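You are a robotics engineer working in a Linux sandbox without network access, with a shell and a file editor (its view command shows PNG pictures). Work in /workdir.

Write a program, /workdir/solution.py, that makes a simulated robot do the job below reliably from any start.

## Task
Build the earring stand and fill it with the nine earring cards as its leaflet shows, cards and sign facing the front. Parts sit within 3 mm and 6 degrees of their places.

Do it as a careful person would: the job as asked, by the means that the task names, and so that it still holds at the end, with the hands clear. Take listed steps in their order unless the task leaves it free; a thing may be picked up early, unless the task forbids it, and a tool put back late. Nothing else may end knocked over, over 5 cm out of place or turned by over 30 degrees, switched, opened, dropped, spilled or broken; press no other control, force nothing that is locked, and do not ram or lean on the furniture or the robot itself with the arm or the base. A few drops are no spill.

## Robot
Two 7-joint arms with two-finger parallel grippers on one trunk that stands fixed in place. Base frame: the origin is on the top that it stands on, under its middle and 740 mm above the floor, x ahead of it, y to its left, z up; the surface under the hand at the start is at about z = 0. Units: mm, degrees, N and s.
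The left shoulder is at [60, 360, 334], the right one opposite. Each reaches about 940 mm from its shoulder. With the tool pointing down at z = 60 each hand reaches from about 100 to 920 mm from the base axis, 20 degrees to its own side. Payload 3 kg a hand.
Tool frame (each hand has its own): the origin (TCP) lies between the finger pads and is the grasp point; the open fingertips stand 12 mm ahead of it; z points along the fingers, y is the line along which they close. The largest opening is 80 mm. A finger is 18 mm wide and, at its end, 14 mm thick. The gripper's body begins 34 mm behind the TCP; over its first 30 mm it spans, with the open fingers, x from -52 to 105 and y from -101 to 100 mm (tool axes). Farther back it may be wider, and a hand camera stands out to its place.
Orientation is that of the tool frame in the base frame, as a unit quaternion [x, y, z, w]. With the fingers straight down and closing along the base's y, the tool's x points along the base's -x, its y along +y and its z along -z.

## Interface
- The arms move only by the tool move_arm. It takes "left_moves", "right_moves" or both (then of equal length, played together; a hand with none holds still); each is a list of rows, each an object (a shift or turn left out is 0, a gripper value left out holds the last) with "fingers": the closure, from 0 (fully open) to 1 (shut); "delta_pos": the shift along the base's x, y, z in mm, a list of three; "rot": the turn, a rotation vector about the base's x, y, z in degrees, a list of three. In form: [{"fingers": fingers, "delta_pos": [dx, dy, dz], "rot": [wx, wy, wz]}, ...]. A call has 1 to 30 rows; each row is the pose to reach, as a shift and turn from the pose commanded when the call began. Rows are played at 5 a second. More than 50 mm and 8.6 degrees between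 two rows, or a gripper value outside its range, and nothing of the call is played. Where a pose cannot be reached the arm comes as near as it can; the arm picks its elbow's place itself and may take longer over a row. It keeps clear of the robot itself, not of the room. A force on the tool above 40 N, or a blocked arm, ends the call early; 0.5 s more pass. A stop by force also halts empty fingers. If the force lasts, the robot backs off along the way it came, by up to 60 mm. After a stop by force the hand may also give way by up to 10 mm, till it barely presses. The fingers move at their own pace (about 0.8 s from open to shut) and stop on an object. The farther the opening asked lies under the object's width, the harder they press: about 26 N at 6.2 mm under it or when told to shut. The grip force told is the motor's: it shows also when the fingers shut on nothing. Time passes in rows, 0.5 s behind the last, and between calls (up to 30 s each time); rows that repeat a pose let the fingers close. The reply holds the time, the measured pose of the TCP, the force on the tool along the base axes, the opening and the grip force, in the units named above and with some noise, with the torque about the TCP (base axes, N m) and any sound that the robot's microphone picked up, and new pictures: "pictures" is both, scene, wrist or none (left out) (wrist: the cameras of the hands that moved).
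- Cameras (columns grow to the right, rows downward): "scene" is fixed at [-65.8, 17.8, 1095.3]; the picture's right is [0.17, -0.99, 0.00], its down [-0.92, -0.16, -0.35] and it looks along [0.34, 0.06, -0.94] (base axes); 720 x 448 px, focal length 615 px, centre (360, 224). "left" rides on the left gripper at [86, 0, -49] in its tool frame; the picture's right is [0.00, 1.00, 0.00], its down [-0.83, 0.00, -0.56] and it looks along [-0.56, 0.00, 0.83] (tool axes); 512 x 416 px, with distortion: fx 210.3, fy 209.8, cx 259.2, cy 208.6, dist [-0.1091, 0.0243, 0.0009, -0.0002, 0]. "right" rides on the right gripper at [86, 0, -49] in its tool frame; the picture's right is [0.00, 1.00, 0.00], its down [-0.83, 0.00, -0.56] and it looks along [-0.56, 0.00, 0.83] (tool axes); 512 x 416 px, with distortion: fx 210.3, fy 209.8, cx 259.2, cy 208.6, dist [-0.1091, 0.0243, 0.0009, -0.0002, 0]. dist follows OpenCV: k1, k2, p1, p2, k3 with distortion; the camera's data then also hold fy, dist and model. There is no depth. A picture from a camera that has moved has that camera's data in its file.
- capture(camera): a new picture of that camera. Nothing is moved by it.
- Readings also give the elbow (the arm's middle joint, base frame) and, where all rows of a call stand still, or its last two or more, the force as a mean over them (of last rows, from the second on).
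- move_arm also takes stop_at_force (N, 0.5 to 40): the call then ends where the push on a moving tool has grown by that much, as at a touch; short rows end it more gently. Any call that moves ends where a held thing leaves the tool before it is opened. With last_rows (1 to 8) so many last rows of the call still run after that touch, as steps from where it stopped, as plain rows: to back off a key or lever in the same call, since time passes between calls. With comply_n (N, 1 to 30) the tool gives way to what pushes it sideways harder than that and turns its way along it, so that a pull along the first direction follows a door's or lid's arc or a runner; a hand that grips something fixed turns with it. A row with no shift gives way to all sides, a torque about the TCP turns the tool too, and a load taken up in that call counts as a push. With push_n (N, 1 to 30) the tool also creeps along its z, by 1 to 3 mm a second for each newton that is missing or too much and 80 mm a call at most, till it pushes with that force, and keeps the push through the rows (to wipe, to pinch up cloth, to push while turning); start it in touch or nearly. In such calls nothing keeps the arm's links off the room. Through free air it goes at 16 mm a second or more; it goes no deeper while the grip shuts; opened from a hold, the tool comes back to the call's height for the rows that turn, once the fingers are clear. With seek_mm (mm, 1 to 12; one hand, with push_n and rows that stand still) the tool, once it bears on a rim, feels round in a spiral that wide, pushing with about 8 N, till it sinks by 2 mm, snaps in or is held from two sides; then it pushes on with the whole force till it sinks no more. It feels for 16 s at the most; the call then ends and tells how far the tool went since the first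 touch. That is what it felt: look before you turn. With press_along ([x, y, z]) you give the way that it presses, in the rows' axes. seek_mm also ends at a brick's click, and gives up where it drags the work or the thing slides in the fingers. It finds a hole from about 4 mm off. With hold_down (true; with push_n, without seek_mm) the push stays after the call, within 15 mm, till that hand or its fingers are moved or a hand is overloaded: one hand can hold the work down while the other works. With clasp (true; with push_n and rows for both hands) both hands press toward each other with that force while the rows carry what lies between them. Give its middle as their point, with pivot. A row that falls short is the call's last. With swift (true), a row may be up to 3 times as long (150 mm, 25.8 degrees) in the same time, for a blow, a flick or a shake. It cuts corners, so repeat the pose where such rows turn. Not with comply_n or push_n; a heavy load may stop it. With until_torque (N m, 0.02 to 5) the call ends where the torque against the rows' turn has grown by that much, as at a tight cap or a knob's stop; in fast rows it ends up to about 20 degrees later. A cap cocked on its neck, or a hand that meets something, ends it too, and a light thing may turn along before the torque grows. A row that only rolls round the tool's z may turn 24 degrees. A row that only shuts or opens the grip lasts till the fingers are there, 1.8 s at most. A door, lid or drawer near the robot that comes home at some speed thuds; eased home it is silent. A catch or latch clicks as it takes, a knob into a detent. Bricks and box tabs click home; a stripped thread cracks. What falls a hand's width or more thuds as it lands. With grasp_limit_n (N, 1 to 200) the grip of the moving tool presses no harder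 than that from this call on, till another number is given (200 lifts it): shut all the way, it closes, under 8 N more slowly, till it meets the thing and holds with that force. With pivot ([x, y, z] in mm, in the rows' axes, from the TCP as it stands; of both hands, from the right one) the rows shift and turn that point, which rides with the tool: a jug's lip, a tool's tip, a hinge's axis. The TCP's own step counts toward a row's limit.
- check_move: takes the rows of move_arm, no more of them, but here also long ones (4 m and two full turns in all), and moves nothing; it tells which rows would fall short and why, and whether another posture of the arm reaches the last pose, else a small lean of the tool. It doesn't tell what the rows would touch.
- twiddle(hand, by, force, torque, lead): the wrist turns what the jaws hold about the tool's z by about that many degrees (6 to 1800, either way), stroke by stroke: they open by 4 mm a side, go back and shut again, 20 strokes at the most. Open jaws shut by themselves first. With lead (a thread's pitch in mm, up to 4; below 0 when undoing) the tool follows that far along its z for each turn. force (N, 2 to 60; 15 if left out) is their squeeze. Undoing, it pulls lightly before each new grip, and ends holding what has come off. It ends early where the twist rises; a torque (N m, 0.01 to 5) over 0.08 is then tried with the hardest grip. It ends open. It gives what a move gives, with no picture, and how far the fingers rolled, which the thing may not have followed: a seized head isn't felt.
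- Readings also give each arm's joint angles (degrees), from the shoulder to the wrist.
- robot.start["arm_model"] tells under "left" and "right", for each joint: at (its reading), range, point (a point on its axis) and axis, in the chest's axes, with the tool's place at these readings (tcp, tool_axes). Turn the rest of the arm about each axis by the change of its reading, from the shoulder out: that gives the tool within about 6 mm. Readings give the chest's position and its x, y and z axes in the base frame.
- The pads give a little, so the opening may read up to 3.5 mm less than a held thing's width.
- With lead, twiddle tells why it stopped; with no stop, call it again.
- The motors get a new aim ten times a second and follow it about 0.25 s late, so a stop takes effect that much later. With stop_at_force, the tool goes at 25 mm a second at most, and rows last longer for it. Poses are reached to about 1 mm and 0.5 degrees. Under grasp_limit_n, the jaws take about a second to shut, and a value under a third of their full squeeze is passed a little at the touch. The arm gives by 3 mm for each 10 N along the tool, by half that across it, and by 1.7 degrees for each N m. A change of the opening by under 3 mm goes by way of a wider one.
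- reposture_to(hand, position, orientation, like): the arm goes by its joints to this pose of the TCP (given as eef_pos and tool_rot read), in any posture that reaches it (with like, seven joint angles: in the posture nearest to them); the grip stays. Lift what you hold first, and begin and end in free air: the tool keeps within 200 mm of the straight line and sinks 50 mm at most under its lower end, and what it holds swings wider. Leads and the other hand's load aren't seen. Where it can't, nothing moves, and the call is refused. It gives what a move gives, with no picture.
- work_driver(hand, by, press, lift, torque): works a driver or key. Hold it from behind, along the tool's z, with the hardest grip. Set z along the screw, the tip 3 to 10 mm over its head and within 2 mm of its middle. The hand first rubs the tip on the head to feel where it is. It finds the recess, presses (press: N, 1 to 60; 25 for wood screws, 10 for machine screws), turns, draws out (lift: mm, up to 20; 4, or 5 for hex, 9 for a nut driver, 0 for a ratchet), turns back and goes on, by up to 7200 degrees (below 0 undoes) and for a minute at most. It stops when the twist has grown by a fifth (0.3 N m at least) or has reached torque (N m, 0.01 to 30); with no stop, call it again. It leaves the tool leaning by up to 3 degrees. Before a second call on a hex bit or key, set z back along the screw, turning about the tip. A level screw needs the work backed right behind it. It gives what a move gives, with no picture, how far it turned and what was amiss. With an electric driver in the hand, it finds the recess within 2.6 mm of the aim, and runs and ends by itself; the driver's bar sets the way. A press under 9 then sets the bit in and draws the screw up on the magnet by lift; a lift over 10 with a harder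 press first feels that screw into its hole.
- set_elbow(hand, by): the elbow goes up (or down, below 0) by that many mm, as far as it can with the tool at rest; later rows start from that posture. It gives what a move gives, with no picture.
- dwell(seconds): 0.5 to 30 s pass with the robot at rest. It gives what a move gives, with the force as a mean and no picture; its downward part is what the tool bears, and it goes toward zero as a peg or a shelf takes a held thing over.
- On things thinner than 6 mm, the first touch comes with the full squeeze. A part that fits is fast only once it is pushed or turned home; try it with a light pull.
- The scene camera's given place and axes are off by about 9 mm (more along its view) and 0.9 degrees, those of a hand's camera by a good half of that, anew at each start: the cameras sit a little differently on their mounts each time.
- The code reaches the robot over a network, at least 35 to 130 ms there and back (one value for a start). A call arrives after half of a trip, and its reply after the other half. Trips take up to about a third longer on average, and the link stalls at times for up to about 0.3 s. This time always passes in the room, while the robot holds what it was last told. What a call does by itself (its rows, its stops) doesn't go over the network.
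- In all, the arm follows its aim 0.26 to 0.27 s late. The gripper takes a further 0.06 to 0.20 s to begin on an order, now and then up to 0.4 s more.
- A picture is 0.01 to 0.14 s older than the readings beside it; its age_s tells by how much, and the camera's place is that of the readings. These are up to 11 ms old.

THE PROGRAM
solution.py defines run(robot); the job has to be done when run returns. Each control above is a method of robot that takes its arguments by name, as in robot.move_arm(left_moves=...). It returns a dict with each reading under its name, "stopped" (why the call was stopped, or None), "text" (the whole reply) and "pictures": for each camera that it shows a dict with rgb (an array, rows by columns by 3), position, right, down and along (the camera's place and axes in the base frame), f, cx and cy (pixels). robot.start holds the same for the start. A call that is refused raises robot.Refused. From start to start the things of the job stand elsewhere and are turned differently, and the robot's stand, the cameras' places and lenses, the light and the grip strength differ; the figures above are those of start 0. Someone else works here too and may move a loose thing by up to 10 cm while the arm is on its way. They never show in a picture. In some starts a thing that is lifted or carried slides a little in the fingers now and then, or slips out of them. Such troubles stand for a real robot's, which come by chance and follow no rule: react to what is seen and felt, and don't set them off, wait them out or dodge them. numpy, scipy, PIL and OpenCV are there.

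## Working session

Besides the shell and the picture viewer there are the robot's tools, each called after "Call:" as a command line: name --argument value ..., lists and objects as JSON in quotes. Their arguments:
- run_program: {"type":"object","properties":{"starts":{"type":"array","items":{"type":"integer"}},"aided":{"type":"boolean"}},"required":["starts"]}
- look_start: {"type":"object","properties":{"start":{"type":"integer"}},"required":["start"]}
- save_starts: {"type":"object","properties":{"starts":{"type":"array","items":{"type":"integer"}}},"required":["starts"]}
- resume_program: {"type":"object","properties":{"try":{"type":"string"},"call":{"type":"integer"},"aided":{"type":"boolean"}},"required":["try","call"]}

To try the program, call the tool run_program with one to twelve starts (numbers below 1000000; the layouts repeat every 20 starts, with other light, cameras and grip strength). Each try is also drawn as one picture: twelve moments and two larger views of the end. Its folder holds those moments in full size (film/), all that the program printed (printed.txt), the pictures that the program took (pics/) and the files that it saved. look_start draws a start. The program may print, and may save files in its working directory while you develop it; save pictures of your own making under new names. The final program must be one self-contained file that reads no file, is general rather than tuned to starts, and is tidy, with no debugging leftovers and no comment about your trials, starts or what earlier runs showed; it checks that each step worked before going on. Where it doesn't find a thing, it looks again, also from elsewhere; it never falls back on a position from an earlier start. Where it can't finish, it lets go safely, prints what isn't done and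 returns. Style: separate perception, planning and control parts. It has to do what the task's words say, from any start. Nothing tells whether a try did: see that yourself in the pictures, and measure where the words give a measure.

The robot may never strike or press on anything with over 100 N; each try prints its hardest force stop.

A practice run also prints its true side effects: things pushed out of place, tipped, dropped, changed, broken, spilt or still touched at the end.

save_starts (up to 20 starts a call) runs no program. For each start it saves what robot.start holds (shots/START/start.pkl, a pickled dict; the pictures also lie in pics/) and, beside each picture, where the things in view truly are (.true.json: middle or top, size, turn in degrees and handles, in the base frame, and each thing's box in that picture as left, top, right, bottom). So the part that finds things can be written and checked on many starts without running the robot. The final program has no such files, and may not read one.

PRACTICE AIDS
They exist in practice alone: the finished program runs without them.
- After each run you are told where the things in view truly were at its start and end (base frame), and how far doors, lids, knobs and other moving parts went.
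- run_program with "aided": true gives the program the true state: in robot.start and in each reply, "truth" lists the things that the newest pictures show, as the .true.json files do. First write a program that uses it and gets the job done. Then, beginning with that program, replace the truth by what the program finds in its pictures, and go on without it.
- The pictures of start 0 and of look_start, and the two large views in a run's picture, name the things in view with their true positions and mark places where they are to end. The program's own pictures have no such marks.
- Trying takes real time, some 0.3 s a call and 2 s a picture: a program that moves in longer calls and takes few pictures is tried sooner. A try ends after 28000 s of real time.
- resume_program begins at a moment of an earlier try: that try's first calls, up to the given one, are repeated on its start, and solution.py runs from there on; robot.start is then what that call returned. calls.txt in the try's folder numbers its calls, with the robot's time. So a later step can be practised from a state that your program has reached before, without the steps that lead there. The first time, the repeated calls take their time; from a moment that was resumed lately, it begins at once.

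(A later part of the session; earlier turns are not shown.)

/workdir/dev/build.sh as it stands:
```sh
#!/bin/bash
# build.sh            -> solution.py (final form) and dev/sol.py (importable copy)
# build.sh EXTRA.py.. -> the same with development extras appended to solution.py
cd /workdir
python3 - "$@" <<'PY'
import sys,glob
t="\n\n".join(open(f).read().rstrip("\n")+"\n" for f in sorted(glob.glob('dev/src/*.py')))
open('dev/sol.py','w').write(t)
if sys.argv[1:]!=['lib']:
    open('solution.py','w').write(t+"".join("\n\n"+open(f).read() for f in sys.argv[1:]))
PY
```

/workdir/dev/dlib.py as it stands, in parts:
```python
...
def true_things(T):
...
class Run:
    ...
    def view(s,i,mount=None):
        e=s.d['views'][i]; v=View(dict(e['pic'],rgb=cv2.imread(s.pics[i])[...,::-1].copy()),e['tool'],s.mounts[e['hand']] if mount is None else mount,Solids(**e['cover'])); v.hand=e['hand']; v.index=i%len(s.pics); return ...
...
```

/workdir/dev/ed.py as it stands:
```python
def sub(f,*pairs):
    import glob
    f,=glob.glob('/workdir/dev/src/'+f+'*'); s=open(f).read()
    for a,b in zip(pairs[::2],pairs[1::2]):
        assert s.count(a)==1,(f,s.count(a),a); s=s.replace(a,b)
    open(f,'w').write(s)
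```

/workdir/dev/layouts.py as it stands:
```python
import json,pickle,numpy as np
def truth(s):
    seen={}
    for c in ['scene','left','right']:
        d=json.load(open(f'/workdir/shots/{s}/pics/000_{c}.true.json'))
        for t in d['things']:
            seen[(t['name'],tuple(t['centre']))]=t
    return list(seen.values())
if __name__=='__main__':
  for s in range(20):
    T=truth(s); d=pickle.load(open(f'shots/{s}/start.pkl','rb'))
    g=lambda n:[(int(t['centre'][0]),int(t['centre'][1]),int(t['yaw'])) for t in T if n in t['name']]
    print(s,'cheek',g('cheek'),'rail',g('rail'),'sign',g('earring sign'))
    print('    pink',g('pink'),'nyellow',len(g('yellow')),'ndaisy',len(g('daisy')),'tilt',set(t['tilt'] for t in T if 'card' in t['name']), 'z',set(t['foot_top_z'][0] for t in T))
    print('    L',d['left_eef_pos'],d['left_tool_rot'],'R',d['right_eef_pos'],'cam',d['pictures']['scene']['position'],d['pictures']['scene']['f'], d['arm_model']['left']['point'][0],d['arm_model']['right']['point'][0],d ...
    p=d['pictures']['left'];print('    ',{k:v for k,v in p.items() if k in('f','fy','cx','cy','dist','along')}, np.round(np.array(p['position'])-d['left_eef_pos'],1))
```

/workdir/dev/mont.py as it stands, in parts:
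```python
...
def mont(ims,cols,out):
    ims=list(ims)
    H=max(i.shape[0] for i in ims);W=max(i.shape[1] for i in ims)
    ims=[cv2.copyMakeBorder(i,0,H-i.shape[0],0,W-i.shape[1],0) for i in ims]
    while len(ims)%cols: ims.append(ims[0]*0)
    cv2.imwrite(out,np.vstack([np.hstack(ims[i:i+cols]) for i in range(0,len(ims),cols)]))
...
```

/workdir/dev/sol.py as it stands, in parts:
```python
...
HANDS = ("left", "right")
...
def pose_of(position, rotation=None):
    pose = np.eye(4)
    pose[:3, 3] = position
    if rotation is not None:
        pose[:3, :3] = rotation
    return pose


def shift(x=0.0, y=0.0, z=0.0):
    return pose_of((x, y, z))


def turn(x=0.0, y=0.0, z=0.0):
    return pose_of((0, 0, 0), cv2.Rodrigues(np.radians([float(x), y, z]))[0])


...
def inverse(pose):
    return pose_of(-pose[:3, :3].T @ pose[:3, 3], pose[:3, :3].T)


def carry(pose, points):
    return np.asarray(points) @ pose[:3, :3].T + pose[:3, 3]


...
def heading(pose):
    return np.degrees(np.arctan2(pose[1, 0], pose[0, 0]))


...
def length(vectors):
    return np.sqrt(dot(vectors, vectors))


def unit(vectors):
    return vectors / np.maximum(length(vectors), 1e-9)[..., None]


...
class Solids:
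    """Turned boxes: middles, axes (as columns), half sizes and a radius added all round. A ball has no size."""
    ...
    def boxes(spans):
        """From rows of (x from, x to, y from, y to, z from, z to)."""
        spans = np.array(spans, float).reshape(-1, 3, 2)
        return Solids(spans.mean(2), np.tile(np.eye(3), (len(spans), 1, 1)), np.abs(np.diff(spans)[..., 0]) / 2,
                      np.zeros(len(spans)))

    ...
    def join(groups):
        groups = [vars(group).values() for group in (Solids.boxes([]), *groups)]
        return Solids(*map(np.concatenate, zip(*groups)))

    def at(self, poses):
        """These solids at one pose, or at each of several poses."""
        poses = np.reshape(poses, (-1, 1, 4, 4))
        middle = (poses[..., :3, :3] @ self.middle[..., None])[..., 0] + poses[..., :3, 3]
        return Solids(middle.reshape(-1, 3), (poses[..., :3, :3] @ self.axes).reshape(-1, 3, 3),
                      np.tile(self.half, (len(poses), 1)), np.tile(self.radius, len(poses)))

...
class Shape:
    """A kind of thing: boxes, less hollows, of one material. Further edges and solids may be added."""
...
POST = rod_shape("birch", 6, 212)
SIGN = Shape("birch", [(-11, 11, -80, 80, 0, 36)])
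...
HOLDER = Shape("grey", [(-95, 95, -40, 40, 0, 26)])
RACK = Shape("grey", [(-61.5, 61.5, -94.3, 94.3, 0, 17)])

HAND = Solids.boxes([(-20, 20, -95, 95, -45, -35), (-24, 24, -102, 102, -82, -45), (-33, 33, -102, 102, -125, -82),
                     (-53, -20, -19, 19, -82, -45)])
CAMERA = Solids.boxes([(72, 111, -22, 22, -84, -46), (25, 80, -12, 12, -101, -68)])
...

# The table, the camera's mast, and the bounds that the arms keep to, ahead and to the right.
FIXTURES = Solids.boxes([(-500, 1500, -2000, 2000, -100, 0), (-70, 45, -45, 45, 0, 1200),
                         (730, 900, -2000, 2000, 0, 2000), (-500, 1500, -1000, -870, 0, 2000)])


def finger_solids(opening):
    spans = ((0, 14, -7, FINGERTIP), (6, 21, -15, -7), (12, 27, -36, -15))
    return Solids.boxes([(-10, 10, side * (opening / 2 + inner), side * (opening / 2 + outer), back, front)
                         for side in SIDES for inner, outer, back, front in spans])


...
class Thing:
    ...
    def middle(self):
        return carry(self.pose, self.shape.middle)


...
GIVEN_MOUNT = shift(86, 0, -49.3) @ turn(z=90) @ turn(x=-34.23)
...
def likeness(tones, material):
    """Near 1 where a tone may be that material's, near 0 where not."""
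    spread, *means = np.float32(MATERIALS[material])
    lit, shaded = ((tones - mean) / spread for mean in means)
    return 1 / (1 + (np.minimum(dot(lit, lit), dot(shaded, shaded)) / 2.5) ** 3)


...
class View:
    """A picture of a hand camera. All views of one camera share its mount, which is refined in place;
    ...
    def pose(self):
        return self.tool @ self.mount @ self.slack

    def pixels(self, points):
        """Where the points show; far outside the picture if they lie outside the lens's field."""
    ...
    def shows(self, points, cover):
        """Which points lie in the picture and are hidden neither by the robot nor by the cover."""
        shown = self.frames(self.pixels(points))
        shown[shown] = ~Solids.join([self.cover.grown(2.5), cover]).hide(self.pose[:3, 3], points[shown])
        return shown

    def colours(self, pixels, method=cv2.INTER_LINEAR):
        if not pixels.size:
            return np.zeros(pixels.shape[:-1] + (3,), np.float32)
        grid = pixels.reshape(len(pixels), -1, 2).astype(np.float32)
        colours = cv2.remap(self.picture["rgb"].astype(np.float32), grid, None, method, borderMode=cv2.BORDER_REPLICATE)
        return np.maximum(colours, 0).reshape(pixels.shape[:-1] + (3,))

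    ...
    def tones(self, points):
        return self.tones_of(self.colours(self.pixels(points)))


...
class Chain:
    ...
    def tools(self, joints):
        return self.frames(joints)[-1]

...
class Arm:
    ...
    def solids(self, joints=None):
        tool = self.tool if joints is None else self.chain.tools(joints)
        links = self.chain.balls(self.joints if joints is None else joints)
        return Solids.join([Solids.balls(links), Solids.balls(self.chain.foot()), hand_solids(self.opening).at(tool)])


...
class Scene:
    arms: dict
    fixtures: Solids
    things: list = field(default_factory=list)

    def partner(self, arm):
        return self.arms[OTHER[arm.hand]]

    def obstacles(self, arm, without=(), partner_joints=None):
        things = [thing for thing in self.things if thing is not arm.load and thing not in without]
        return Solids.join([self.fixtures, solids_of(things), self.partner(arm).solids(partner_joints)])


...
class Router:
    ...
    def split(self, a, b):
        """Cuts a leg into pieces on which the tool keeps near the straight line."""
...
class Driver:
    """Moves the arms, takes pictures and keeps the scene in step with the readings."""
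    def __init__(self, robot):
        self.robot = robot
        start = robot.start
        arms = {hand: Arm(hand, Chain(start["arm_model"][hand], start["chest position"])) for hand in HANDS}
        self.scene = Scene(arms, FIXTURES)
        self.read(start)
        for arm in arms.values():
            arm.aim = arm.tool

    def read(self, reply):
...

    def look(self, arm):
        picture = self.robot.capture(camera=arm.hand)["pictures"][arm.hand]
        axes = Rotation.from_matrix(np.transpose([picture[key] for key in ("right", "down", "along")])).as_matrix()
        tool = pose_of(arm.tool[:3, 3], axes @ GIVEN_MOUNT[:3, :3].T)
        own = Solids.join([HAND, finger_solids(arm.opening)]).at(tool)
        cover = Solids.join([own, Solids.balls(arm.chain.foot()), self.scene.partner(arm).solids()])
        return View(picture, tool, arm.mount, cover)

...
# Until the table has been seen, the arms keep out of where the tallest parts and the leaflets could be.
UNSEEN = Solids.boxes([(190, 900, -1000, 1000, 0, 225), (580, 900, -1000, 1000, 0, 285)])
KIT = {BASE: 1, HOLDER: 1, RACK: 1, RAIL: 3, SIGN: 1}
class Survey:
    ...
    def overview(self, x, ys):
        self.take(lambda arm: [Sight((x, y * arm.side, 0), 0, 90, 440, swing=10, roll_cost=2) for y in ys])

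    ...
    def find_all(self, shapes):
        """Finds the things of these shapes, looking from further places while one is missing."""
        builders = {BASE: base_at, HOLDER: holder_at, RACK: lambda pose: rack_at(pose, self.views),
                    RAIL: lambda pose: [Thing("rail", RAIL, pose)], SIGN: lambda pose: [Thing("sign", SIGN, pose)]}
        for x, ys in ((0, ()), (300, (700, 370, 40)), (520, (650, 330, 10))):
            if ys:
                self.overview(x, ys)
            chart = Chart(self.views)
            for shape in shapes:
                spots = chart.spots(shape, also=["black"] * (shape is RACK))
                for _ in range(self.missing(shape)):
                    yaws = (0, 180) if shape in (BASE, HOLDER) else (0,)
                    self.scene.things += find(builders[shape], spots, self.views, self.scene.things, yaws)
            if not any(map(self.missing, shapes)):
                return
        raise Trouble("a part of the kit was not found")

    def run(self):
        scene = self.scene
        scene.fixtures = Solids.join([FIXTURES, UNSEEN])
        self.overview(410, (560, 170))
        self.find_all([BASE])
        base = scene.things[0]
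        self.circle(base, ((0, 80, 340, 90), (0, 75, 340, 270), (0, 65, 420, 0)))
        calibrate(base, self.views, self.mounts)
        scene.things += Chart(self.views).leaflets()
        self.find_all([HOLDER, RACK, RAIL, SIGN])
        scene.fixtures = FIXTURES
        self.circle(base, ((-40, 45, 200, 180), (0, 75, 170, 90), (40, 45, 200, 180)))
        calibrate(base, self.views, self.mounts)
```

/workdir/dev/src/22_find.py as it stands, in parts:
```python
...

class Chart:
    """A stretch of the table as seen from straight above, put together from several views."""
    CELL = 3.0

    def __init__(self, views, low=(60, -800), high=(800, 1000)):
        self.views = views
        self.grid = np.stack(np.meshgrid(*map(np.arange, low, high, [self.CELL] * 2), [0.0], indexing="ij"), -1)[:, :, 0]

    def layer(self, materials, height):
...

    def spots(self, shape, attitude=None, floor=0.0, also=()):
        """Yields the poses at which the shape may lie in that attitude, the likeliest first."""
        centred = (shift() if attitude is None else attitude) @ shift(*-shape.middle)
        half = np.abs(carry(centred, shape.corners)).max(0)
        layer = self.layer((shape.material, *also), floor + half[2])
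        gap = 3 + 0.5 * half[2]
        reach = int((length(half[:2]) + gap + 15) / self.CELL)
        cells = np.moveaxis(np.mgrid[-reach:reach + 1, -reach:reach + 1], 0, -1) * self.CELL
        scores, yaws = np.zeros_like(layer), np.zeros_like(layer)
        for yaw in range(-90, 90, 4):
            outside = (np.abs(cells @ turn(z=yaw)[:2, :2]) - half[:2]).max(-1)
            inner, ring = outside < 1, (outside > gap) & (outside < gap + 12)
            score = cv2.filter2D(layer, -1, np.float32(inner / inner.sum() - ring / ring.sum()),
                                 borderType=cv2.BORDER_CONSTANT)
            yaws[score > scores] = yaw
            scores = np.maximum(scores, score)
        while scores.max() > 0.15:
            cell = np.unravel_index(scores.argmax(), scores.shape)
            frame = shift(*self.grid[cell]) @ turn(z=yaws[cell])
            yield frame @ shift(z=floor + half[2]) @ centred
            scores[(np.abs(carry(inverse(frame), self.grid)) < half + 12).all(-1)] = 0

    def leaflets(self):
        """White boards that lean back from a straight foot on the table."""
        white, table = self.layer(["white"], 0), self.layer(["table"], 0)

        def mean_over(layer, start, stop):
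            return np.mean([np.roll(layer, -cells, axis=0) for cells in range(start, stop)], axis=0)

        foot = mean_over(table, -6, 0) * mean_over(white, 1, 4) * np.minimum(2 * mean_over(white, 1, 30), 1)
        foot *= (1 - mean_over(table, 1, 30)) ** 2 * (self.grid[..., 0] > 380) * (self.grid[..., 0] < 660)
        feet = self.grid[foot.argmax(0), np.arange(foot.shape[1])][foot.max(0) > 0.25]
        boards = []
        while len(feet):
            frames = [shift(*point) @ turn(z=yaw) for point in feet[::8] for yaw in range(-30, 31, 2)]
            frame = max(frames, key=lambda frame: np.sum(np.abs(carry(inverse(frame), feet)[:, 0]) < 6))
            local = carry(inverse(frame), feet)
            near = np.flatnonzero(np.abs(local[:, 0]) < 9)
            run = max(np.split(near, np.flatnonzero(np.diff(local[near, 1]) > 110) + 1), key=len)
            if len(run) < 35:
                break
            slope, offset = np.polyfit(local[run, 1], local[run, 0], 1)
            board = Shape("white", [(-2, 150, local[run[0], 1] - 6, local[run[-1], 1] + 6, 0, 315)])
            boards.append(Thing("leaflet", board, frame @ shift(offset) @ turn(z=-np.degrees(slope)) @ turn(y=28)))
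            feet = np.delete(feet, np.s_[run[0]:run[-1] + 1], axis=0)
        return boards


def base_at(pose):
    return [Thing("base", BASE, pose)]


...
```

```bash
cd /workdir; cat dev/mont.py; cat > dev/t1.py <<'E'
from dlib import *
ims=[]
for s in list(range(40)):
    st=pickle.load(open(f'shots/{s}/start.pkl','rb'))
    res=[]
    for h in HANDS:
        p=st['pictures'][h]
        ax=Rotation.from_matrix(np.transpose([p[k] for k in('right','down','along')])).as_matrix()
        tool=pose_of(st[h+'_eef_pos'],ax@GIVEN_MOUNT[:3,:3].T)
        v=View(p,tool,GIVEN_MOUNT.copy(),Solids.join([HAND,finger_solids(80)]).at(tool))
        xs=np.arange(600,900,2.);ys=np.arange(-250,250,10.)+tool[1,3]
        g=np.stack(np.meshgrid(xs,ys,[0.],indexing='ij'),-1)[:,:,0]
        lk=likeness(v.tones(g),'table')
        last=[xs[np.flatnonzero(c>.4)[-1]] for c in lk.T if (c>.4).sum()>10]
        res.append(np.round(np.percentile(last,[50,85])) if len(last)>5 else None)
    print(s,res)
E
dev/py dev/t1.py
```

```text
import sys,pickle,cv2,numpy as np
def mont(ims,cols,out):
    ims=list(ims)
    H=max(i.shape[0] for i in ims);W=max(i.shape[1] for i in ims)
    ims=[cv2.copyMakeBorder(i,0,H-i.shape[0],0,W-i.shape[1],0) for i in ims]
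    while len(ims)%cols: ims.append(ims[0]*0)
    cv2.imwrite(out,np.vstack([np.hstack(ims[i:i+cols]) for i in range(0,len(ims),cols)]))
if __name__=='__main__':
    L=pickle.load(open(sys.argv[1]+'/log.pkl','rb')); sc=float(sys.argv[2]); cols=int(sys.argv[3])
    ims=[]
    for i in map(int,sys.argv[4:]):
        im=L[i]['pic']['rgb'][::-1,::-1,::-1][66:]
        im=cv2.resize(im,None,fx=sc,fy=sc,interpolation=cv2.INTER_CUBIC); cv2.putText(im,f"{i} {L[i]['name']}",(5,20),0,.6,(0,255,255),1); ims.append(im)
    mont(ims,cols,'/workdir/view/a.png')
0 [None, array([736., 736.])]
1 [None, array([742., 744.])]
2 [array([738., 740.]), array([742., 744.])]
3 [None, array([748., 750.])]
4 [None, array([752., 752.])]
5 [None, array([744., 744.])]
6 [None, array([738., 738.])]
7 [None, array([738., 740.])]
8 [array([679., 708.]), array([736., 738.])]
9 [None, array([752., 752.])]
10 [None, array([748., 750.])]
11 [None, array([690., 690.])]
12 [array([754., 756.]), array([754., 754.])]
13 [array([701., 743.]), array([746., 748.])]
14 [array([709., 738.]), array([752., 752.])]
15 [None, array([740., 740.])]
16 [array([740., 741.]), array([746., 748.])]
17 [array([746., 746.]), array([746., 746.])]
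18 [None, array([746., 746.])]
19 [None, array([756., 756.])]
20 [None, array([749., 752.])]
21 [None, array([746., 746.])]
22 [array([752., 752.]), array([740., 740.])]
23 [None, array([744., 744.])]
24 [array([732., 732.]), array([734., 736.])]
25 [array([706., 744.]), array([738., 738.])]
26 [None, array([744., 746.])]
27 [None, array([748., 750.])]
28 [None, array([746., 746.])]
29 [None, array([744., 744.])]
30 [array([736., 738.]), array([736., 738.])]
31 [None, array([698., 698.])]
32 [array([762., 762.]), array([748., 750.])]
33 [array([742., 742.]), array([750., 752.])]
34 [array([738., 740.]), array([748., 748.])]
35 [None, array([750., 752.])]
36 [array([741., 746.]), array([748., 748.])]
37 [array([744., 746.]), array([750., 750.])]
38 [None, array([740., 740.])]
39 [array([665., 694.]), array([746., 748.])]
```

```bash
cd /workdir; cat > dev/t2.py <<'E'
from dlib import *
runs=['12_0','12_1','11_2']+[f'12_{s}' for s in range(3,10)]+[f'13_{s}' for s in (10,12,13,14,15,16,17,18)]+['11_19']
ims=[]
for n in runs:
    r=Run(n); V=[r.view(i) for i in range(4)]
    xs=np.arange(900,-200,-5.);ys=np.arange(1400,-1400,-5.)
    g=np.stack(np.meshgrid(xs,ys,[0.],indexing='ij'),-1)[:,:,0]
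    tot=0;W=1e-9
    for v in V:
        px=v.pixels(g); w=v.shows(g.reshape(-1,3),Solids.boxes([])).reshape(g.shape[:2])*unit(v.pose[:3,3]-g)[...,2]**12
        tot=tot+w[...,None]*v.colours(px);W=W+w
    im=np.ascontiguousarray((tot/W[...,None]).astype('u1')[...,::-1])
    q=lambda p:(int((1400-p[1])/5),int((900-p[0])/5))
    for t in r.things:
        c=carry(t.pose,t.shape.corners)
        if t.name=='leaflet': cv2.line(im,q(c[0]),q(c[2]),(0,0,255),1)
    for y in(-1000,1000): cv2.line(im,q((900,y)),q((-200,y)),(0,255,0),1)
    cv2.putText(im,n,(3,200),0,.5,(0,255,255),1); ims.append(im)
    T=true_things(truth(r.startno)); errs={}
    for t in T:
        c=[u for u in r.things if u.shape is t.shape]
        u=min(c,key=lambda u:length(u.middle-t.middle)); k=t.name.split()[-1]
        e=(length(u.middle-t.middle),abs((heading(u.pose)-heading(t.pose)+45)%90-45)*(t.shape is not POST))
        errs[k]=np.maximum(errs.get(k,0),e)
    print(n,len(r.things),' '.join(f'{k} {e[0]:.1f}/{e[1]:.1f}' for k,e in sorted(errs.items())))
mont(ims,3,'view/a.png')
E
dev/py dev/t2.py
```

```text
12_0 22 card 2.1/0.2 cheek 0.7/0.0 post 0.4/0.0 rail 0.9/0.3 sign 1.0/0.3
12_1 23 card 1.8/0.3 cheek 0.8/0.1 post 0.7/0.0 rail 0.6/0.6 sign 0.4/0.1
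11_2 22 card 2.5/0.0 cheek 0.7/0.0 post 0.5/0.0 rail 0.8/0.4 sign 1.0/0.5
12_3 22 card 1.6/0.7 cheek 0.5/0.4 post 0.8/0.0 rail 0.9/0.2 sign 0.5/0.6
12_4 22 card 2.2/0.1 cheek 0.4/0.5 post 0.4/0.0 rail 0.8/0.3 sign 0.1/0.3
12_5 22 card 2.2/0.4 cheek 0.6/0.4 post 0.8/0.0 rail 0.7/0.5 sign 0.5/0.6
12_6 22 card 2.7/0.3 cheek 0.7/0.0 post 0.5/0.0 rail 3.1/0.4 sign 1.5/0.1
12_7 22 card 2.1/0.0 cheek 1.0/0.0 post 0.7/0.0 rail 0.8/0.4 sign 0.2/0.0
12_8 22 card 2.6/0.4 cheek 0.8/0.4 post 0.8/0.0 rail 0.8/0.5 sign 0.9/0.2
12_9 22 card 2.2/0.4 cheek 0.8/0.2 post 0.6/0.0 rail 0.8/0.5 sign 1.2/0.5
13_10 22 card 1.8/0.3 cheek 1.0/0.1 post 1.0/0.0 rail 1.4/0.4 sign 0.9/0.1
13_12 22 card 2.6/0.5 cheek 0.9/0.3 post 0.9/0.0 rail 1.6/0.5 sign 1.2/0.4
13_13 23 card 2.2/0.2 cheek 0.7/0.3 post 0.6/0.0 rail 0.6/0.3 sign 0.6/0.7
13_14 22 card 2.6/0.1 cheek 1.0/0.0 post 0.4/0.0 rail 1.0/0.2 sign 0.7/0.3
13_15 22 card 2.6/0.4 cheek 1.0/0.1 post 1.0/0.0 rail 1.4/0.3 sign 0.8/0.3
13_16 22 card 2.7/0.1 cheek 0.4/0.1 post 0.4/0.0 rail 1.0/0.5 sign 0.3/0.8
13_17 22 card 2.1/0.1 cheek 0.7/0.4 post 0.7/0.0 rail 0.7/0.1 sign 0.4/0.0
13_18 22 card 1.8/0.2 cheek 0.4/0.4 post 0.3/0.0 rail 1.4/0.6 sign 0.2/0.4
11_19 22 card 1.4/0.3 cheek 1.0/0.0 post 0.8/0.0 rail 1.6/0.5 sign 1.0/0.0
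```

View /workdir/view/a.png

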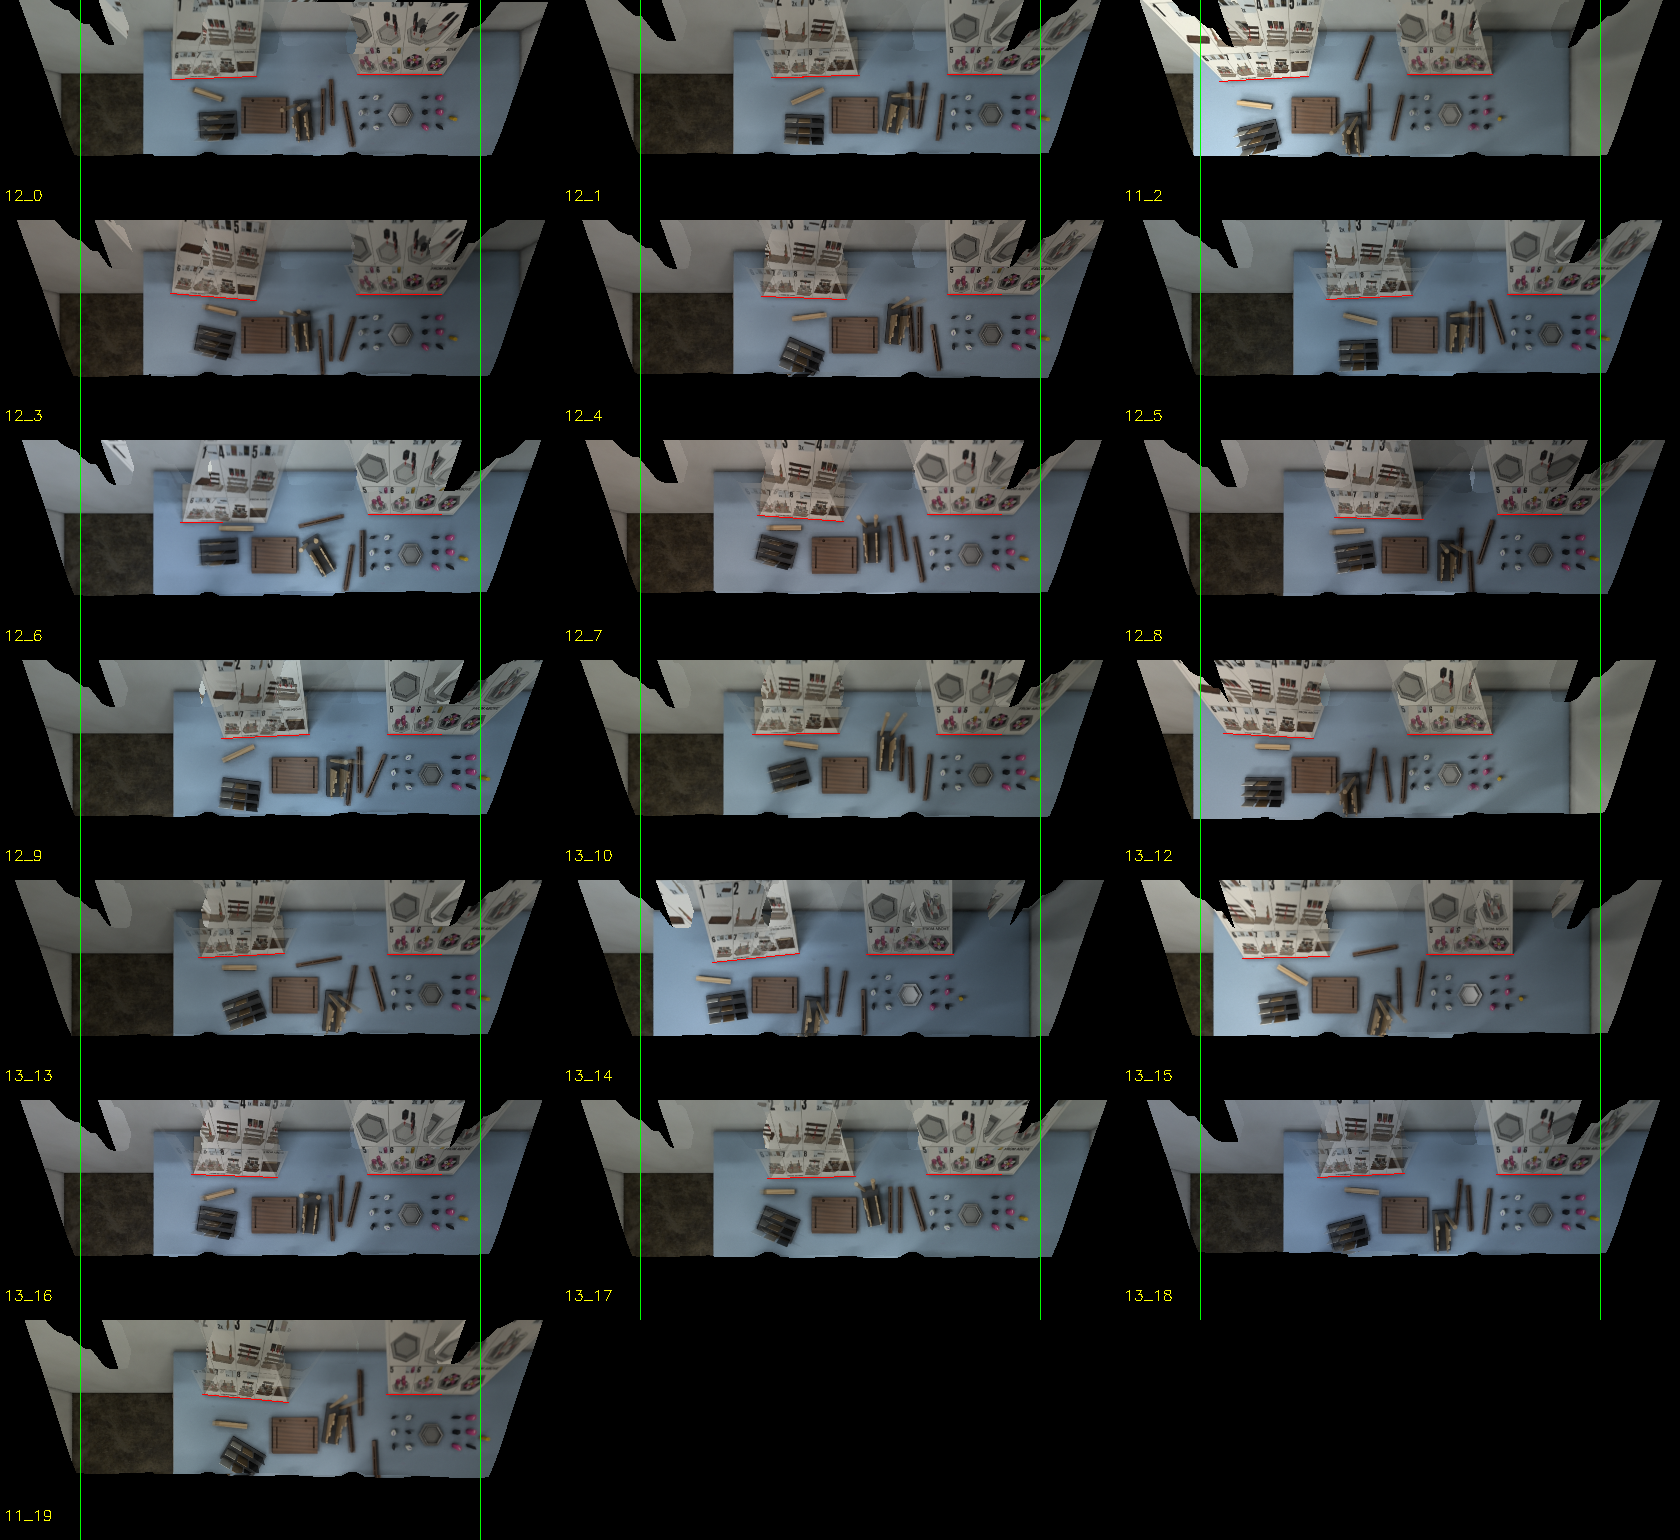

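```bash
cd /workdir; cat > dev/t3.py <<'E'
from dlib import *
runs=['12_0','12_1','11_2']+[f'12_{s}' for s in range(3,10)]+[f'13_{s}' for s in (10,12,13,14,15,16,17,18)]+['11_19']
ims=[]
for n in runs:
    r=Run(n); v=r.view(-1)
    sign=[t for t in r.things if t.shape is SIGN][0]
    leaf=min((t for t in r.things if t.name=='leaflet'),key=lambda t:length(t.middle-sign.middle))
    print(n,[(carry(t.pose,(0,t.shape.middle[1],0))[:2].round(),round(t.shape.high[1]-t.shape.low[1])) for t in r.things if t.name=='leaflet'])
    zs=np.arange(310,-5,-1.1); ys=leaf.shape.middle[1]+np.arange(225,-225,-1.1)
    g=np.stack(np.meshgrid([0.],ys,zs,indexing='ij'),-1)[0].transpose(1,0,2)
    im=v.colours(v.pixels(carry(leaf.pose,g)),cv2.INTER_CUBIC); im=np.clip(im*235/np.percentile(im,80,axis=(0,1)),0,255).astype('u1')[...,::-1].copy()
    cv2.putText(im,n,(3,14),0,.5,(0,0,255),1); ims.append(im)
mont(ims,4,'view/a.png')
E
dev/py dev/t3.py
```

```text
12_0 [(array([512., 334.]), 432), (array([ 528., -596.]), 420)]
12_1 [(array([522.,  47.]), 285), (array([ 528., -671.]), 270), (array([515., 262.]), 162)]
11_2 [(array([507., 680.]), 447), (array([ 528., -250.]), 429)]
12_3 [(array([ 528., -594.]), 423), (array([517., 333.]), 430)]
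12_4 [(array([514., 180.]), 429), (array([ 528., -671.]), 270)]
12_5 [(array([513., 154.]), 432), (array([ 528., -671.]), 270)]
12_6 [(array([ 528., -623.]), 366), (array([489., 391.]), 210)]
12_7 [(array([ 528., -622.]), 369), (array([509., 196.]), 433)]
12_8 [(array([ 528., -646.]), 321), (array([509., 105.]), 441)]
12_9 [(array([ 528., -671.]), 270), (array([519.,  73.]), 438)]
13_10 [(array([530., 220.]), 432), (array([ 528., -646.]), 321)]
13_12 [(array([ 531., -250.]), 429), (array([523., 657.]), 448)]
13_13 [(array([527., 117.]), 282), (array([ 528., -671.]), 270), (array([518., 328.]), 156)]
13_14 [(array([ 528., -350.]), 432), (array([513., 422.]), 436)]
13_15 [(array([514., 571.]), 438), (array([ 528., -350.]), 432)]
13_16 [(array([ 528., -621.]), 369), (array([522., 226.]), 432)]
13_17 [(array([516., 142.]), 438), (array([ 528., -620.]), 372)]
13_18 [(array([ 528., -646.]), 321), (array([524., 196.]), 432)]
11_19 [(array([510., 171.]), 430), (array([ 528., -669.]), 273)]
```

View /workdir/view/a.png

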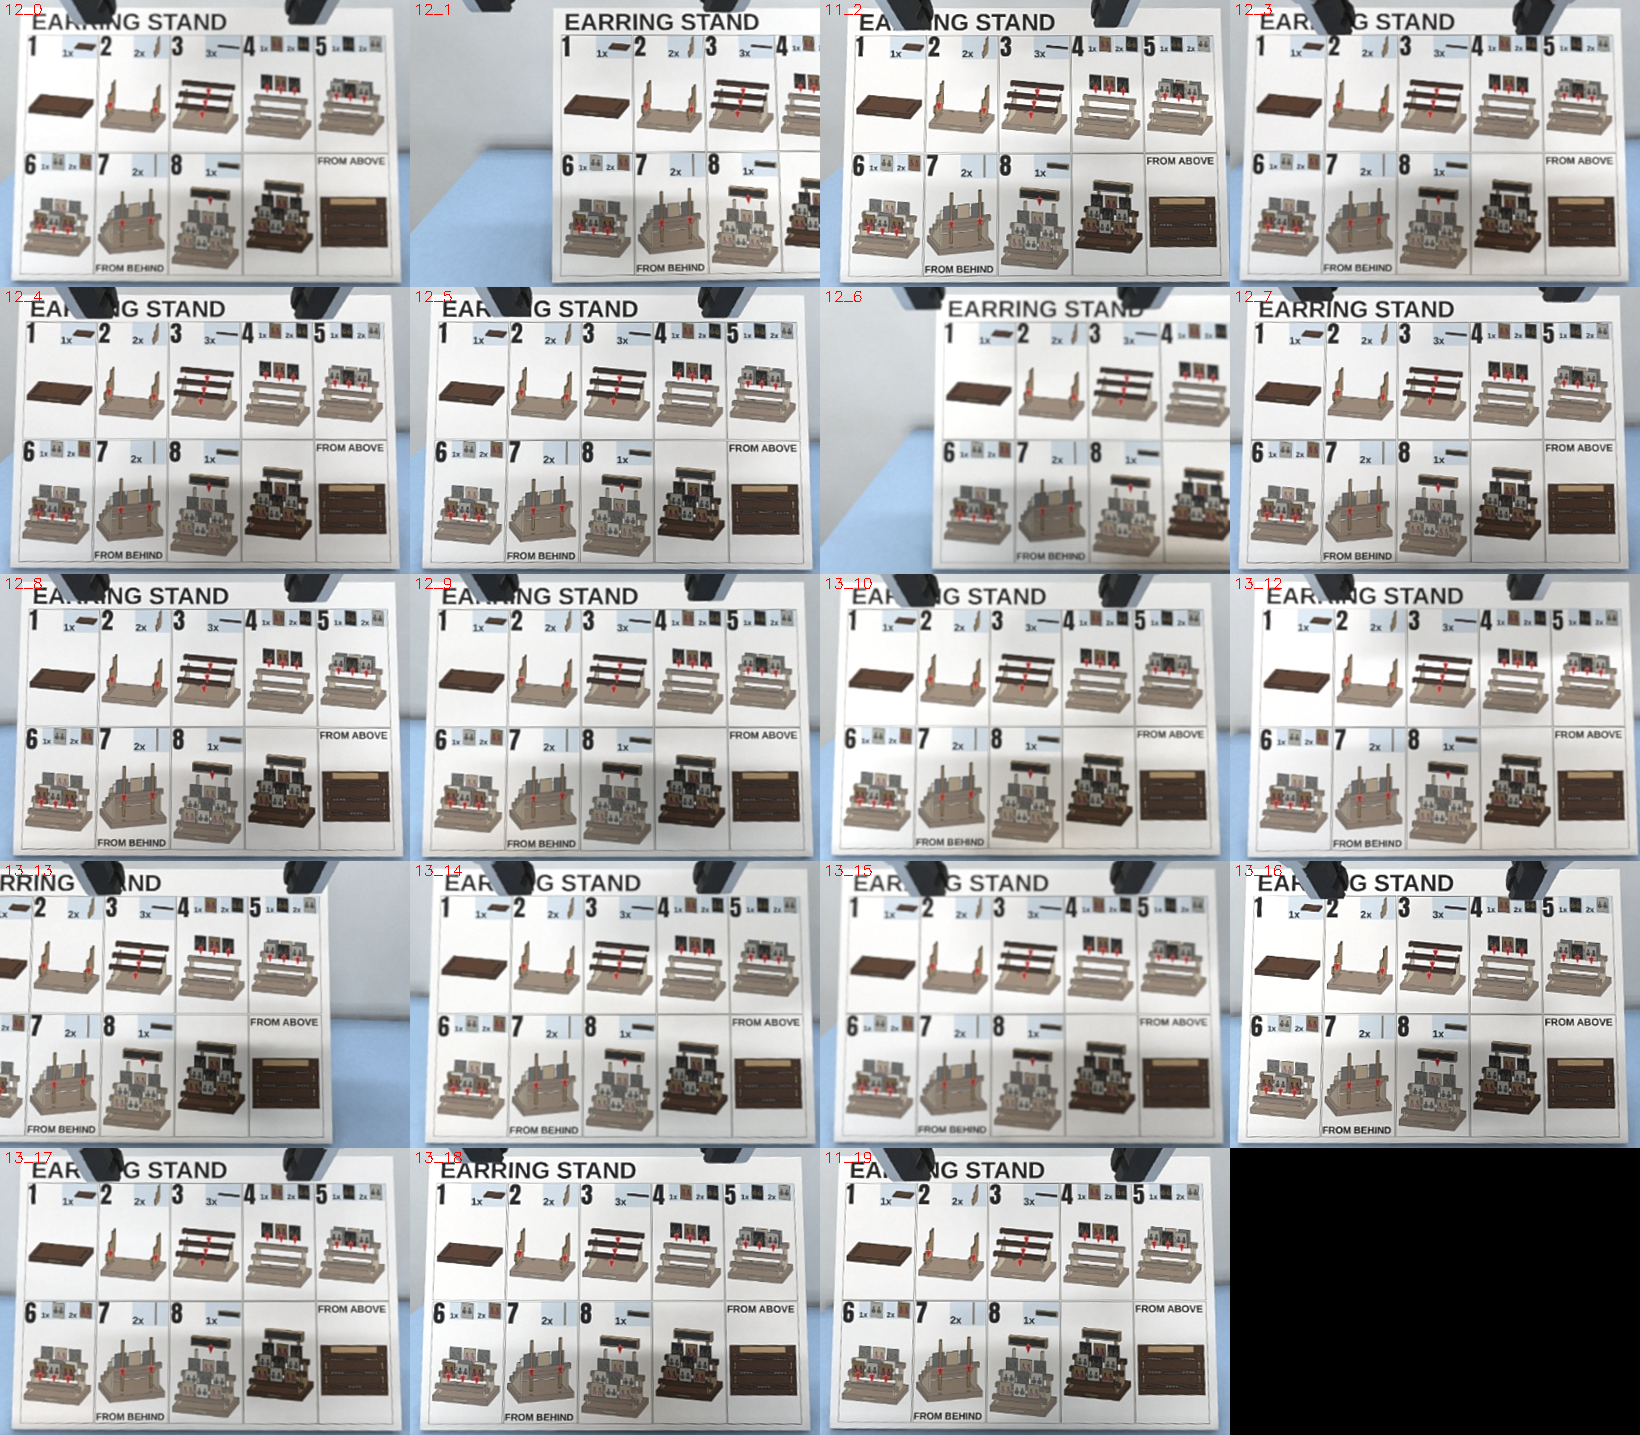

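```bash
cd /workdir; dev/py - <<'E'
from ed import sub
s=open('dev/src/22_find.py').read()
a=s.index('    def leaflets(self):'); b=s.index('def base_at')
new='''    def leaflets(self):
        """White boards that lean back from a straight foot on the table."""
        white, table = self.layer(["white"], 0), self.layer(["table"], 0)
        half = LEAFLET.high[1] - 12

        def score(cells):
            along = np.abs(cells[..., 1]) < half
            board, before = along & (np.abs(cells[..., 0] - 20) < 20), along & (np.abs(cells[..., 0] + 12) < 12)
            return (mean_under(white, board) * (1 - mean_under(table, board)) * (1 - mean_under(white, before))
                    * np.minimum(2 * mean_under(table, before), 1) * (self.grid[..., 0] < limit))

        limit = self.far_edge() - 90
        return [Thing("leaflet", LEAFLET, frame @ turn(y=LEAFLET_LEAN))
                for frame in self.peaks(score, range(-24, 25, 2), half + 20, (200, 2 * half), 0.25)]

    def far_edge(self):
        """How far ahead the table reaches."""
        table = cv2.medianBlur(np.uint8(self.layer(["table"], 0) > 0.4), 7)
        return np.percentile((table * self.grid[..., 0]).max(0)[table.any(0)], 92)


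'''
s=s[:a]+new+s[b:]
a=s.index('    def spots(self'); b=s.index('    def leaflets(self):')
s=s[:a]+'''    def peaks(self, score, yaws, reach, spacing, least):
        """Yields the frames at which a pattern fits, the best first. score(cells) rates the pattern at each cell,
        given the places of the cells round it in the pattern's axes."""
        count = int(reach / self.CELL)
        cells = np.moveaxis(np.mgrid[-count:count + 1, -count:count + 1], 0, -1) * self.CELL
        scores, best = np.zeros((2, *self.grid.shape[:2]))
        for yaw in yaws:
            rating = score(cells @ turn(z=yaw)[:2, :2])
            best[rating > scores] = yaw
            scores = np.maximum(scores, rating)
        while scores.max() > least:
            cell = np.unravel_index(scores.argmax(), scores.shape)
            frame = shift(*self.grid[cell]) @ turn(z=best[cell])
            yield frame
            scores[(np.abs(carry(inverse(frame), self.grid))[..., :2] < spacing).all(-1)] = 0

    def spots(self, shape, attitude=None, floor=0.0, also=()):
        """Yields the poses at which the shape may lie in that attitude, the likeliest first."""
        centred = (shift() if attitude is None else attitude) @ shift(*-shape.middle)
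        half = np.abs(carry(centred, shape.corners)).max(0)
        layer = self.layer((shape.material, *also), floor + half[2])
        gap = 3 + 0.5 * half[2]

        def score(cells):
            outside = (np.abs(cells) - half[:2]).max(-1)
            return mean_under(layer, outside < 1) - mean_under(layer, (outside > gap) & (outside < gap + 12))

        for frame in self.peaks(score, range(-90, 90, 4), length(half[:2]) + gap + 15, half[:2] + 12, 0.15):
            yield frame @ shift(z=floor + half[2]) @ centred

'''+s[b:]
s=s.replace('''class Chart:''','''def mean_under(layer, mask):
    """For each cell the layer's mean under the mask, laid with its middle on that cell."""
    return cv2.filter2D(layer, -1, np.float32(mask / mask.sum()), borderType=cv2.BORDER_CONSTANT)


class Chart:''').replace('low=(60, -800), high=(800, 1000)','low=(60, -1000), high=(820, 1000)')
open('dev/src/22_find.py','w').write(s)
sub('10','''RACK = Shape("grey", [(-61.5, 61.5, -94.3, 94.3, 0, 17)])
''','''RACK = Shape("grey", [(-61.5, 61.5, -94.3, 94.3, 0, 17)])
LEAFLET = Shape("white", [(-2, 150, -227, 227, 0, 315)])
LEAFLET_LEAN = 28
''','''# The table, the camera's mast, and the bounds that the arms keep to, ahead and to the right.
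FIXTURES = Solids.boxes([(-500, 1500, -2000, 2000, -100, 0), (-70, 45, -45, 45, 0, 1200),
                         (730, 900, -2000, 2000, 0, 2000), (-500, 1500, -1000, -870, 0, 2000)])

''','''
def fixtures(wall):
    """The table, the camera's mast, the wall ahead, and the bound that the arms keep to on the right."""
    return Solids.boxes([(-500, 1500, -2000, 2000, -100, 0), (-70, 45, -45, 45, 0, 1200),
                         (wall, 1500, -2000, 2000, 0, 2000), (-500, 1500, -1500, -835, 0, 2000)])

''')
sub('30','''    fixtures: Solids
    things''','''    fixtures: Solids = None
    things''')
sub('40','Scene(arms, FIXTURES)','Scene(arms)','''    def look(self, arm):
        picture = self.robot.capture(camera=arm.hand)["pictures"][arm.hand]
''','''    def look(self, arm):
        return self.view_in(self.robot.capture(camera=arm.hand), arm)

    def view_in(self, reply, arm):
        picture = reply["pictures"][arm.hand]
''')
sub('50','''        scene.fixtures = Solids.join([FIXTURES, UNSEEN])
        self.overview(410, (560, 170))
''','''        first = [self.driver.view_in(self.driver.robot.start, arm) for arm in scene.arms.values()]
        scene.fixtures = Solids.join([fixtures(Chart(first).far_edge() - 15), UNSEEN])
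        self.overview(410, (560, 170))
''','''        scene.things += Chart(self.views).leaflets()
''','''        chart = Chart(self.views)
        scene.things += chart.leaflets()
''','''        scene.fixtures = FIXTURES
''','''        scene.fixtures = fixtures(chart.far_edge() - 5)
''','(580, 900, -1000, 1000, 0, 285)','(550, 900, -1000, 1000, 0, 285)')
E
dev/build.sh lib; cat > dev/t1.py <<'E'
from dlib import *
class R: pass
out=[]
for s in range(40):
    r=R(); r.start=pickle.load(open(f'shots/{s}/start.pkl','rb')); d=Driver(r)
    out.append(int(Chart([d.view_in(r.start,a) for a in d.scene.arms.values()]).far_edge()))
print(out)
a=d.scene.arms['right']; s=a.solids(a.parked); print((s.middle[:,1]-length(s.half)-s.radius).min(),a.chain.tools(a.parked)[0])
runs=['12_0','12_1','11_2']+[f'12_{s}' for s in range(3,10)]+[f'13_{s}' for s in (10,12,13,14,15,16,17,18)]+['11_19']
for n in runs:
    r=Run(n); V=[r.view(i) for i in range(10)]; t=time.time(); c=Chart(V)
    print(n,c.far_edge(),[(t.pose[:2,3],round(heading(t.pose))) for t in c.leaflets()],round(time.time()-t,1))
E
dev/py dev/t1.py
```

```text
[735, 741, 744, 750, 750, 744, 738, 750, 747, 753, 747, 690, 753, 744, 753, 738, 747, 747, 744, 756, 753, 744, 741, 744, 732, 738, 750, 750, 747, 744, 738, 696, 750, 750, 747, 750, 747, 750, 741, 747]
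-673.1130661554529 [[  -0.98    0.17    0.    302.73]
 [   0.17    0.98   -0.   -563.77]
 [  -0.     -0.     -1.    557.24]
 [   0.      0.      0.      1.  ]]
12_0 744.0 [(array([ 528., -607.]), 0), (array([510., 335.]), 2), (array([534., 773.]), 0)] 1.5
12_1 744.0 [(array([ 528., -757.]), 0), (array([519., 125.]), 2), (array([534., 557.]), 0)] 1.6
11_2 744.0 [(array([ 528., -247.]), 0), (array([507., 677.]), 4)] 1.7
12_3 744.0 [(array([ 528., -604.]), 0), (array([516., 335.]), -6), (array([534., 767.]), 0)] 1.5
12_4 744.0 [(array([ 528., -757.]), 0), (array([513., 182.]), -2), (array([537., 614.]), 0)] 1.7
12_5 744.0 [(array([ 528., -757.]), 0), (array([513., 155.]), 2), (array([537., 593.]), 0)] 1.7
12_6 747.0 [(array([ 528., -655.]), 0), (array([486., 284.]), 0), (array([534., 716.]), 0)] 1.7
12_7 744.0 [(array([ 528., -655.]), 0), (array([507., 194.]), -4)] 1.6
12_8 744.0 [(array([ 528., -706.]), 0), (array([507., 104.]), -2), (array([537., 656.]), 0)] 1.6
12_9 744.0 [(array([ 528., -757.]), 0), (array([519.,  74.]), 2), (array([534., 605.]), 0)] 1.6
13_10 744.0 [(array([ 528., -706.]), 0), (array([528., 221.]), 0), (array([534., 653.]), 0)] 1.5
13_12 747.0 [(array([ 531., -250.]), 0), (array([522., 653.]), -2)] 1.6
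13_13 744.0 [(array([ 528., -757.]), 0), (array([522., 194.]), 2), (array([534., 626.]), 0)] 1.6
13_14 744.0 [(array([ 528., -349.]), 0), (array([513., 419.]), 6)] 1.6
13_15 744.0 [(array([ 528., -352.]), 0), (array([513., 575.]), 0)] 1.5
13_16 744.0 [(array([ 528., -658.]), 0), (array([522., 230.]), -2)] 1.6
13_17 744.0 [(array([ 528., -655.]), 0), (array([516., 140.]), 2), (array([537., 701.]), 0)] 1.5
13_18 744.0 [(array([ 528., -706.]), 0), (array([522., 200.]), 2), (array([534., 632.]), 0)] 1.5
11_19 744.0 [(array([ 528., -757.]), 0), (array([510., 176.]), -6), (array([537., 608.]), 0)] 1.6
```

```bash
cd /workdir; dev/py - <<'E'
from ed import sub
sub('22','''            return (mean_under(white, board) * (1 - mean_under(table, board)) * (1 - mean_under(white, before))
                    * np.minimum(2 * mean_under(table, before), 1) * (self.grid[..., 0] < limit))
''','''            return (mean_under(white, board) * (1 - mean_under(table, board)) * (1 - mean_under(white, before))
                    * (mean_under(table, before) > 0.35) * (self.grid[..., 0] < limit))
''','''        limit = self.far_edge() - 90
''','','half = LEAFLET.high[1] - 12','half, limit = LEAFLET.high[1] - 12, self.far_edge() - 90')
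E
dev/build.sh lib; sed -i '3,8d' dev/t1.py; dev/py dev/t1.py | sed 's/array//g'
```

```text
12_0 744.0 [(([ 528., -607.]), 0), (([510., 335.]), 2)] 1.3
12_1 744.0 [(([ 528., -757.]), 0), (([519., 125.]), 2), (([531., 596.]), 0)] 1.6
11_2 744.0 [(([ 528., -247.]), 0), (([507., 677.]), 4)] 1.5
12_3 744.0 [(([ 528., -604.]), 0), (([516., 335.]), -6)] 1.5
12_4 744.0 [(([ 528., -757.]), 0), (([513., 182.]), -2)] 1.6
12_5 744.0 [(([ 528., -757.]), 0), (([513., 155.]), 2), (([534., 593.]), 0)] 1.6
12_6 747.0 [(([ 528., -655.]), 0), (([486., 284.]), 0)] 1.5
12_7 744.0 [(([ 528., -655.]), 0), (([507., 194.]), -4), (([534., 695.]), 0)] 1.7
12_8 744.0 [(([ 528., -706.]), 0), (([507., 104.]), -2), (([537., 644.]), 0)] 1.5
12_9 744.0 [(([ 528., -757.]), 0), (([519.,  74.]), 2), (([534., 596.]), 0)] 1.5
13_10 744.0 [(([ 528., -706.]), 0), (([528., 221.]), 0)] 1.4
13_12 747.0 [(([ 531., -250.]), 0), (([522., 653.]), -2)] 1.6
13_13 744.0 [(([ 528., -757.]), 0), (([522., 194.]), 2)] 1.5
13_14 744.0 [(([ 528., -349.]), 0), (([513., 419.]), 6)] 1.5
13_15 744.0 [(([ 528., -352.]), 0), (([513., 575.]), 0)] 1.5
13_16 744.0 [(([ 528., -658.]), 0), (([522., 230.]), -2), (([537., 695.]), 0)] 1.5
13_17 744.0 [(([ 528., -655.]), 0), (([516., 140.]), 2), (([537., 698.]), 0)] 1.4
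13_18 744.0 [(([ 528., -706.]), 0), (([522., 200.]), 2), (([534., 641.]), 0)] 1.6
11_19 744.0 [(([ 528., -757.]), 0), (([510., 176.]), -6)] 1.7
```

```bash
cd /workdir; dev/py - <<'E'
from dlib import *
ims=[]
for n in ['12_1','12_6','13_17']:
    r=Run(n); V=[r.view(i) for i in range(10)]; c=Chart(V)
    w,t,g=c.layer(['white'],0),c.layer(['table'],0),c.layer(['walnut'],0)
    ims.append((np.stack([t,w,g],-1)[::-1,::-1]*255).astype('u1'))
mont(ims,1,'view/a.png')
E
```

```text
(no output)
```

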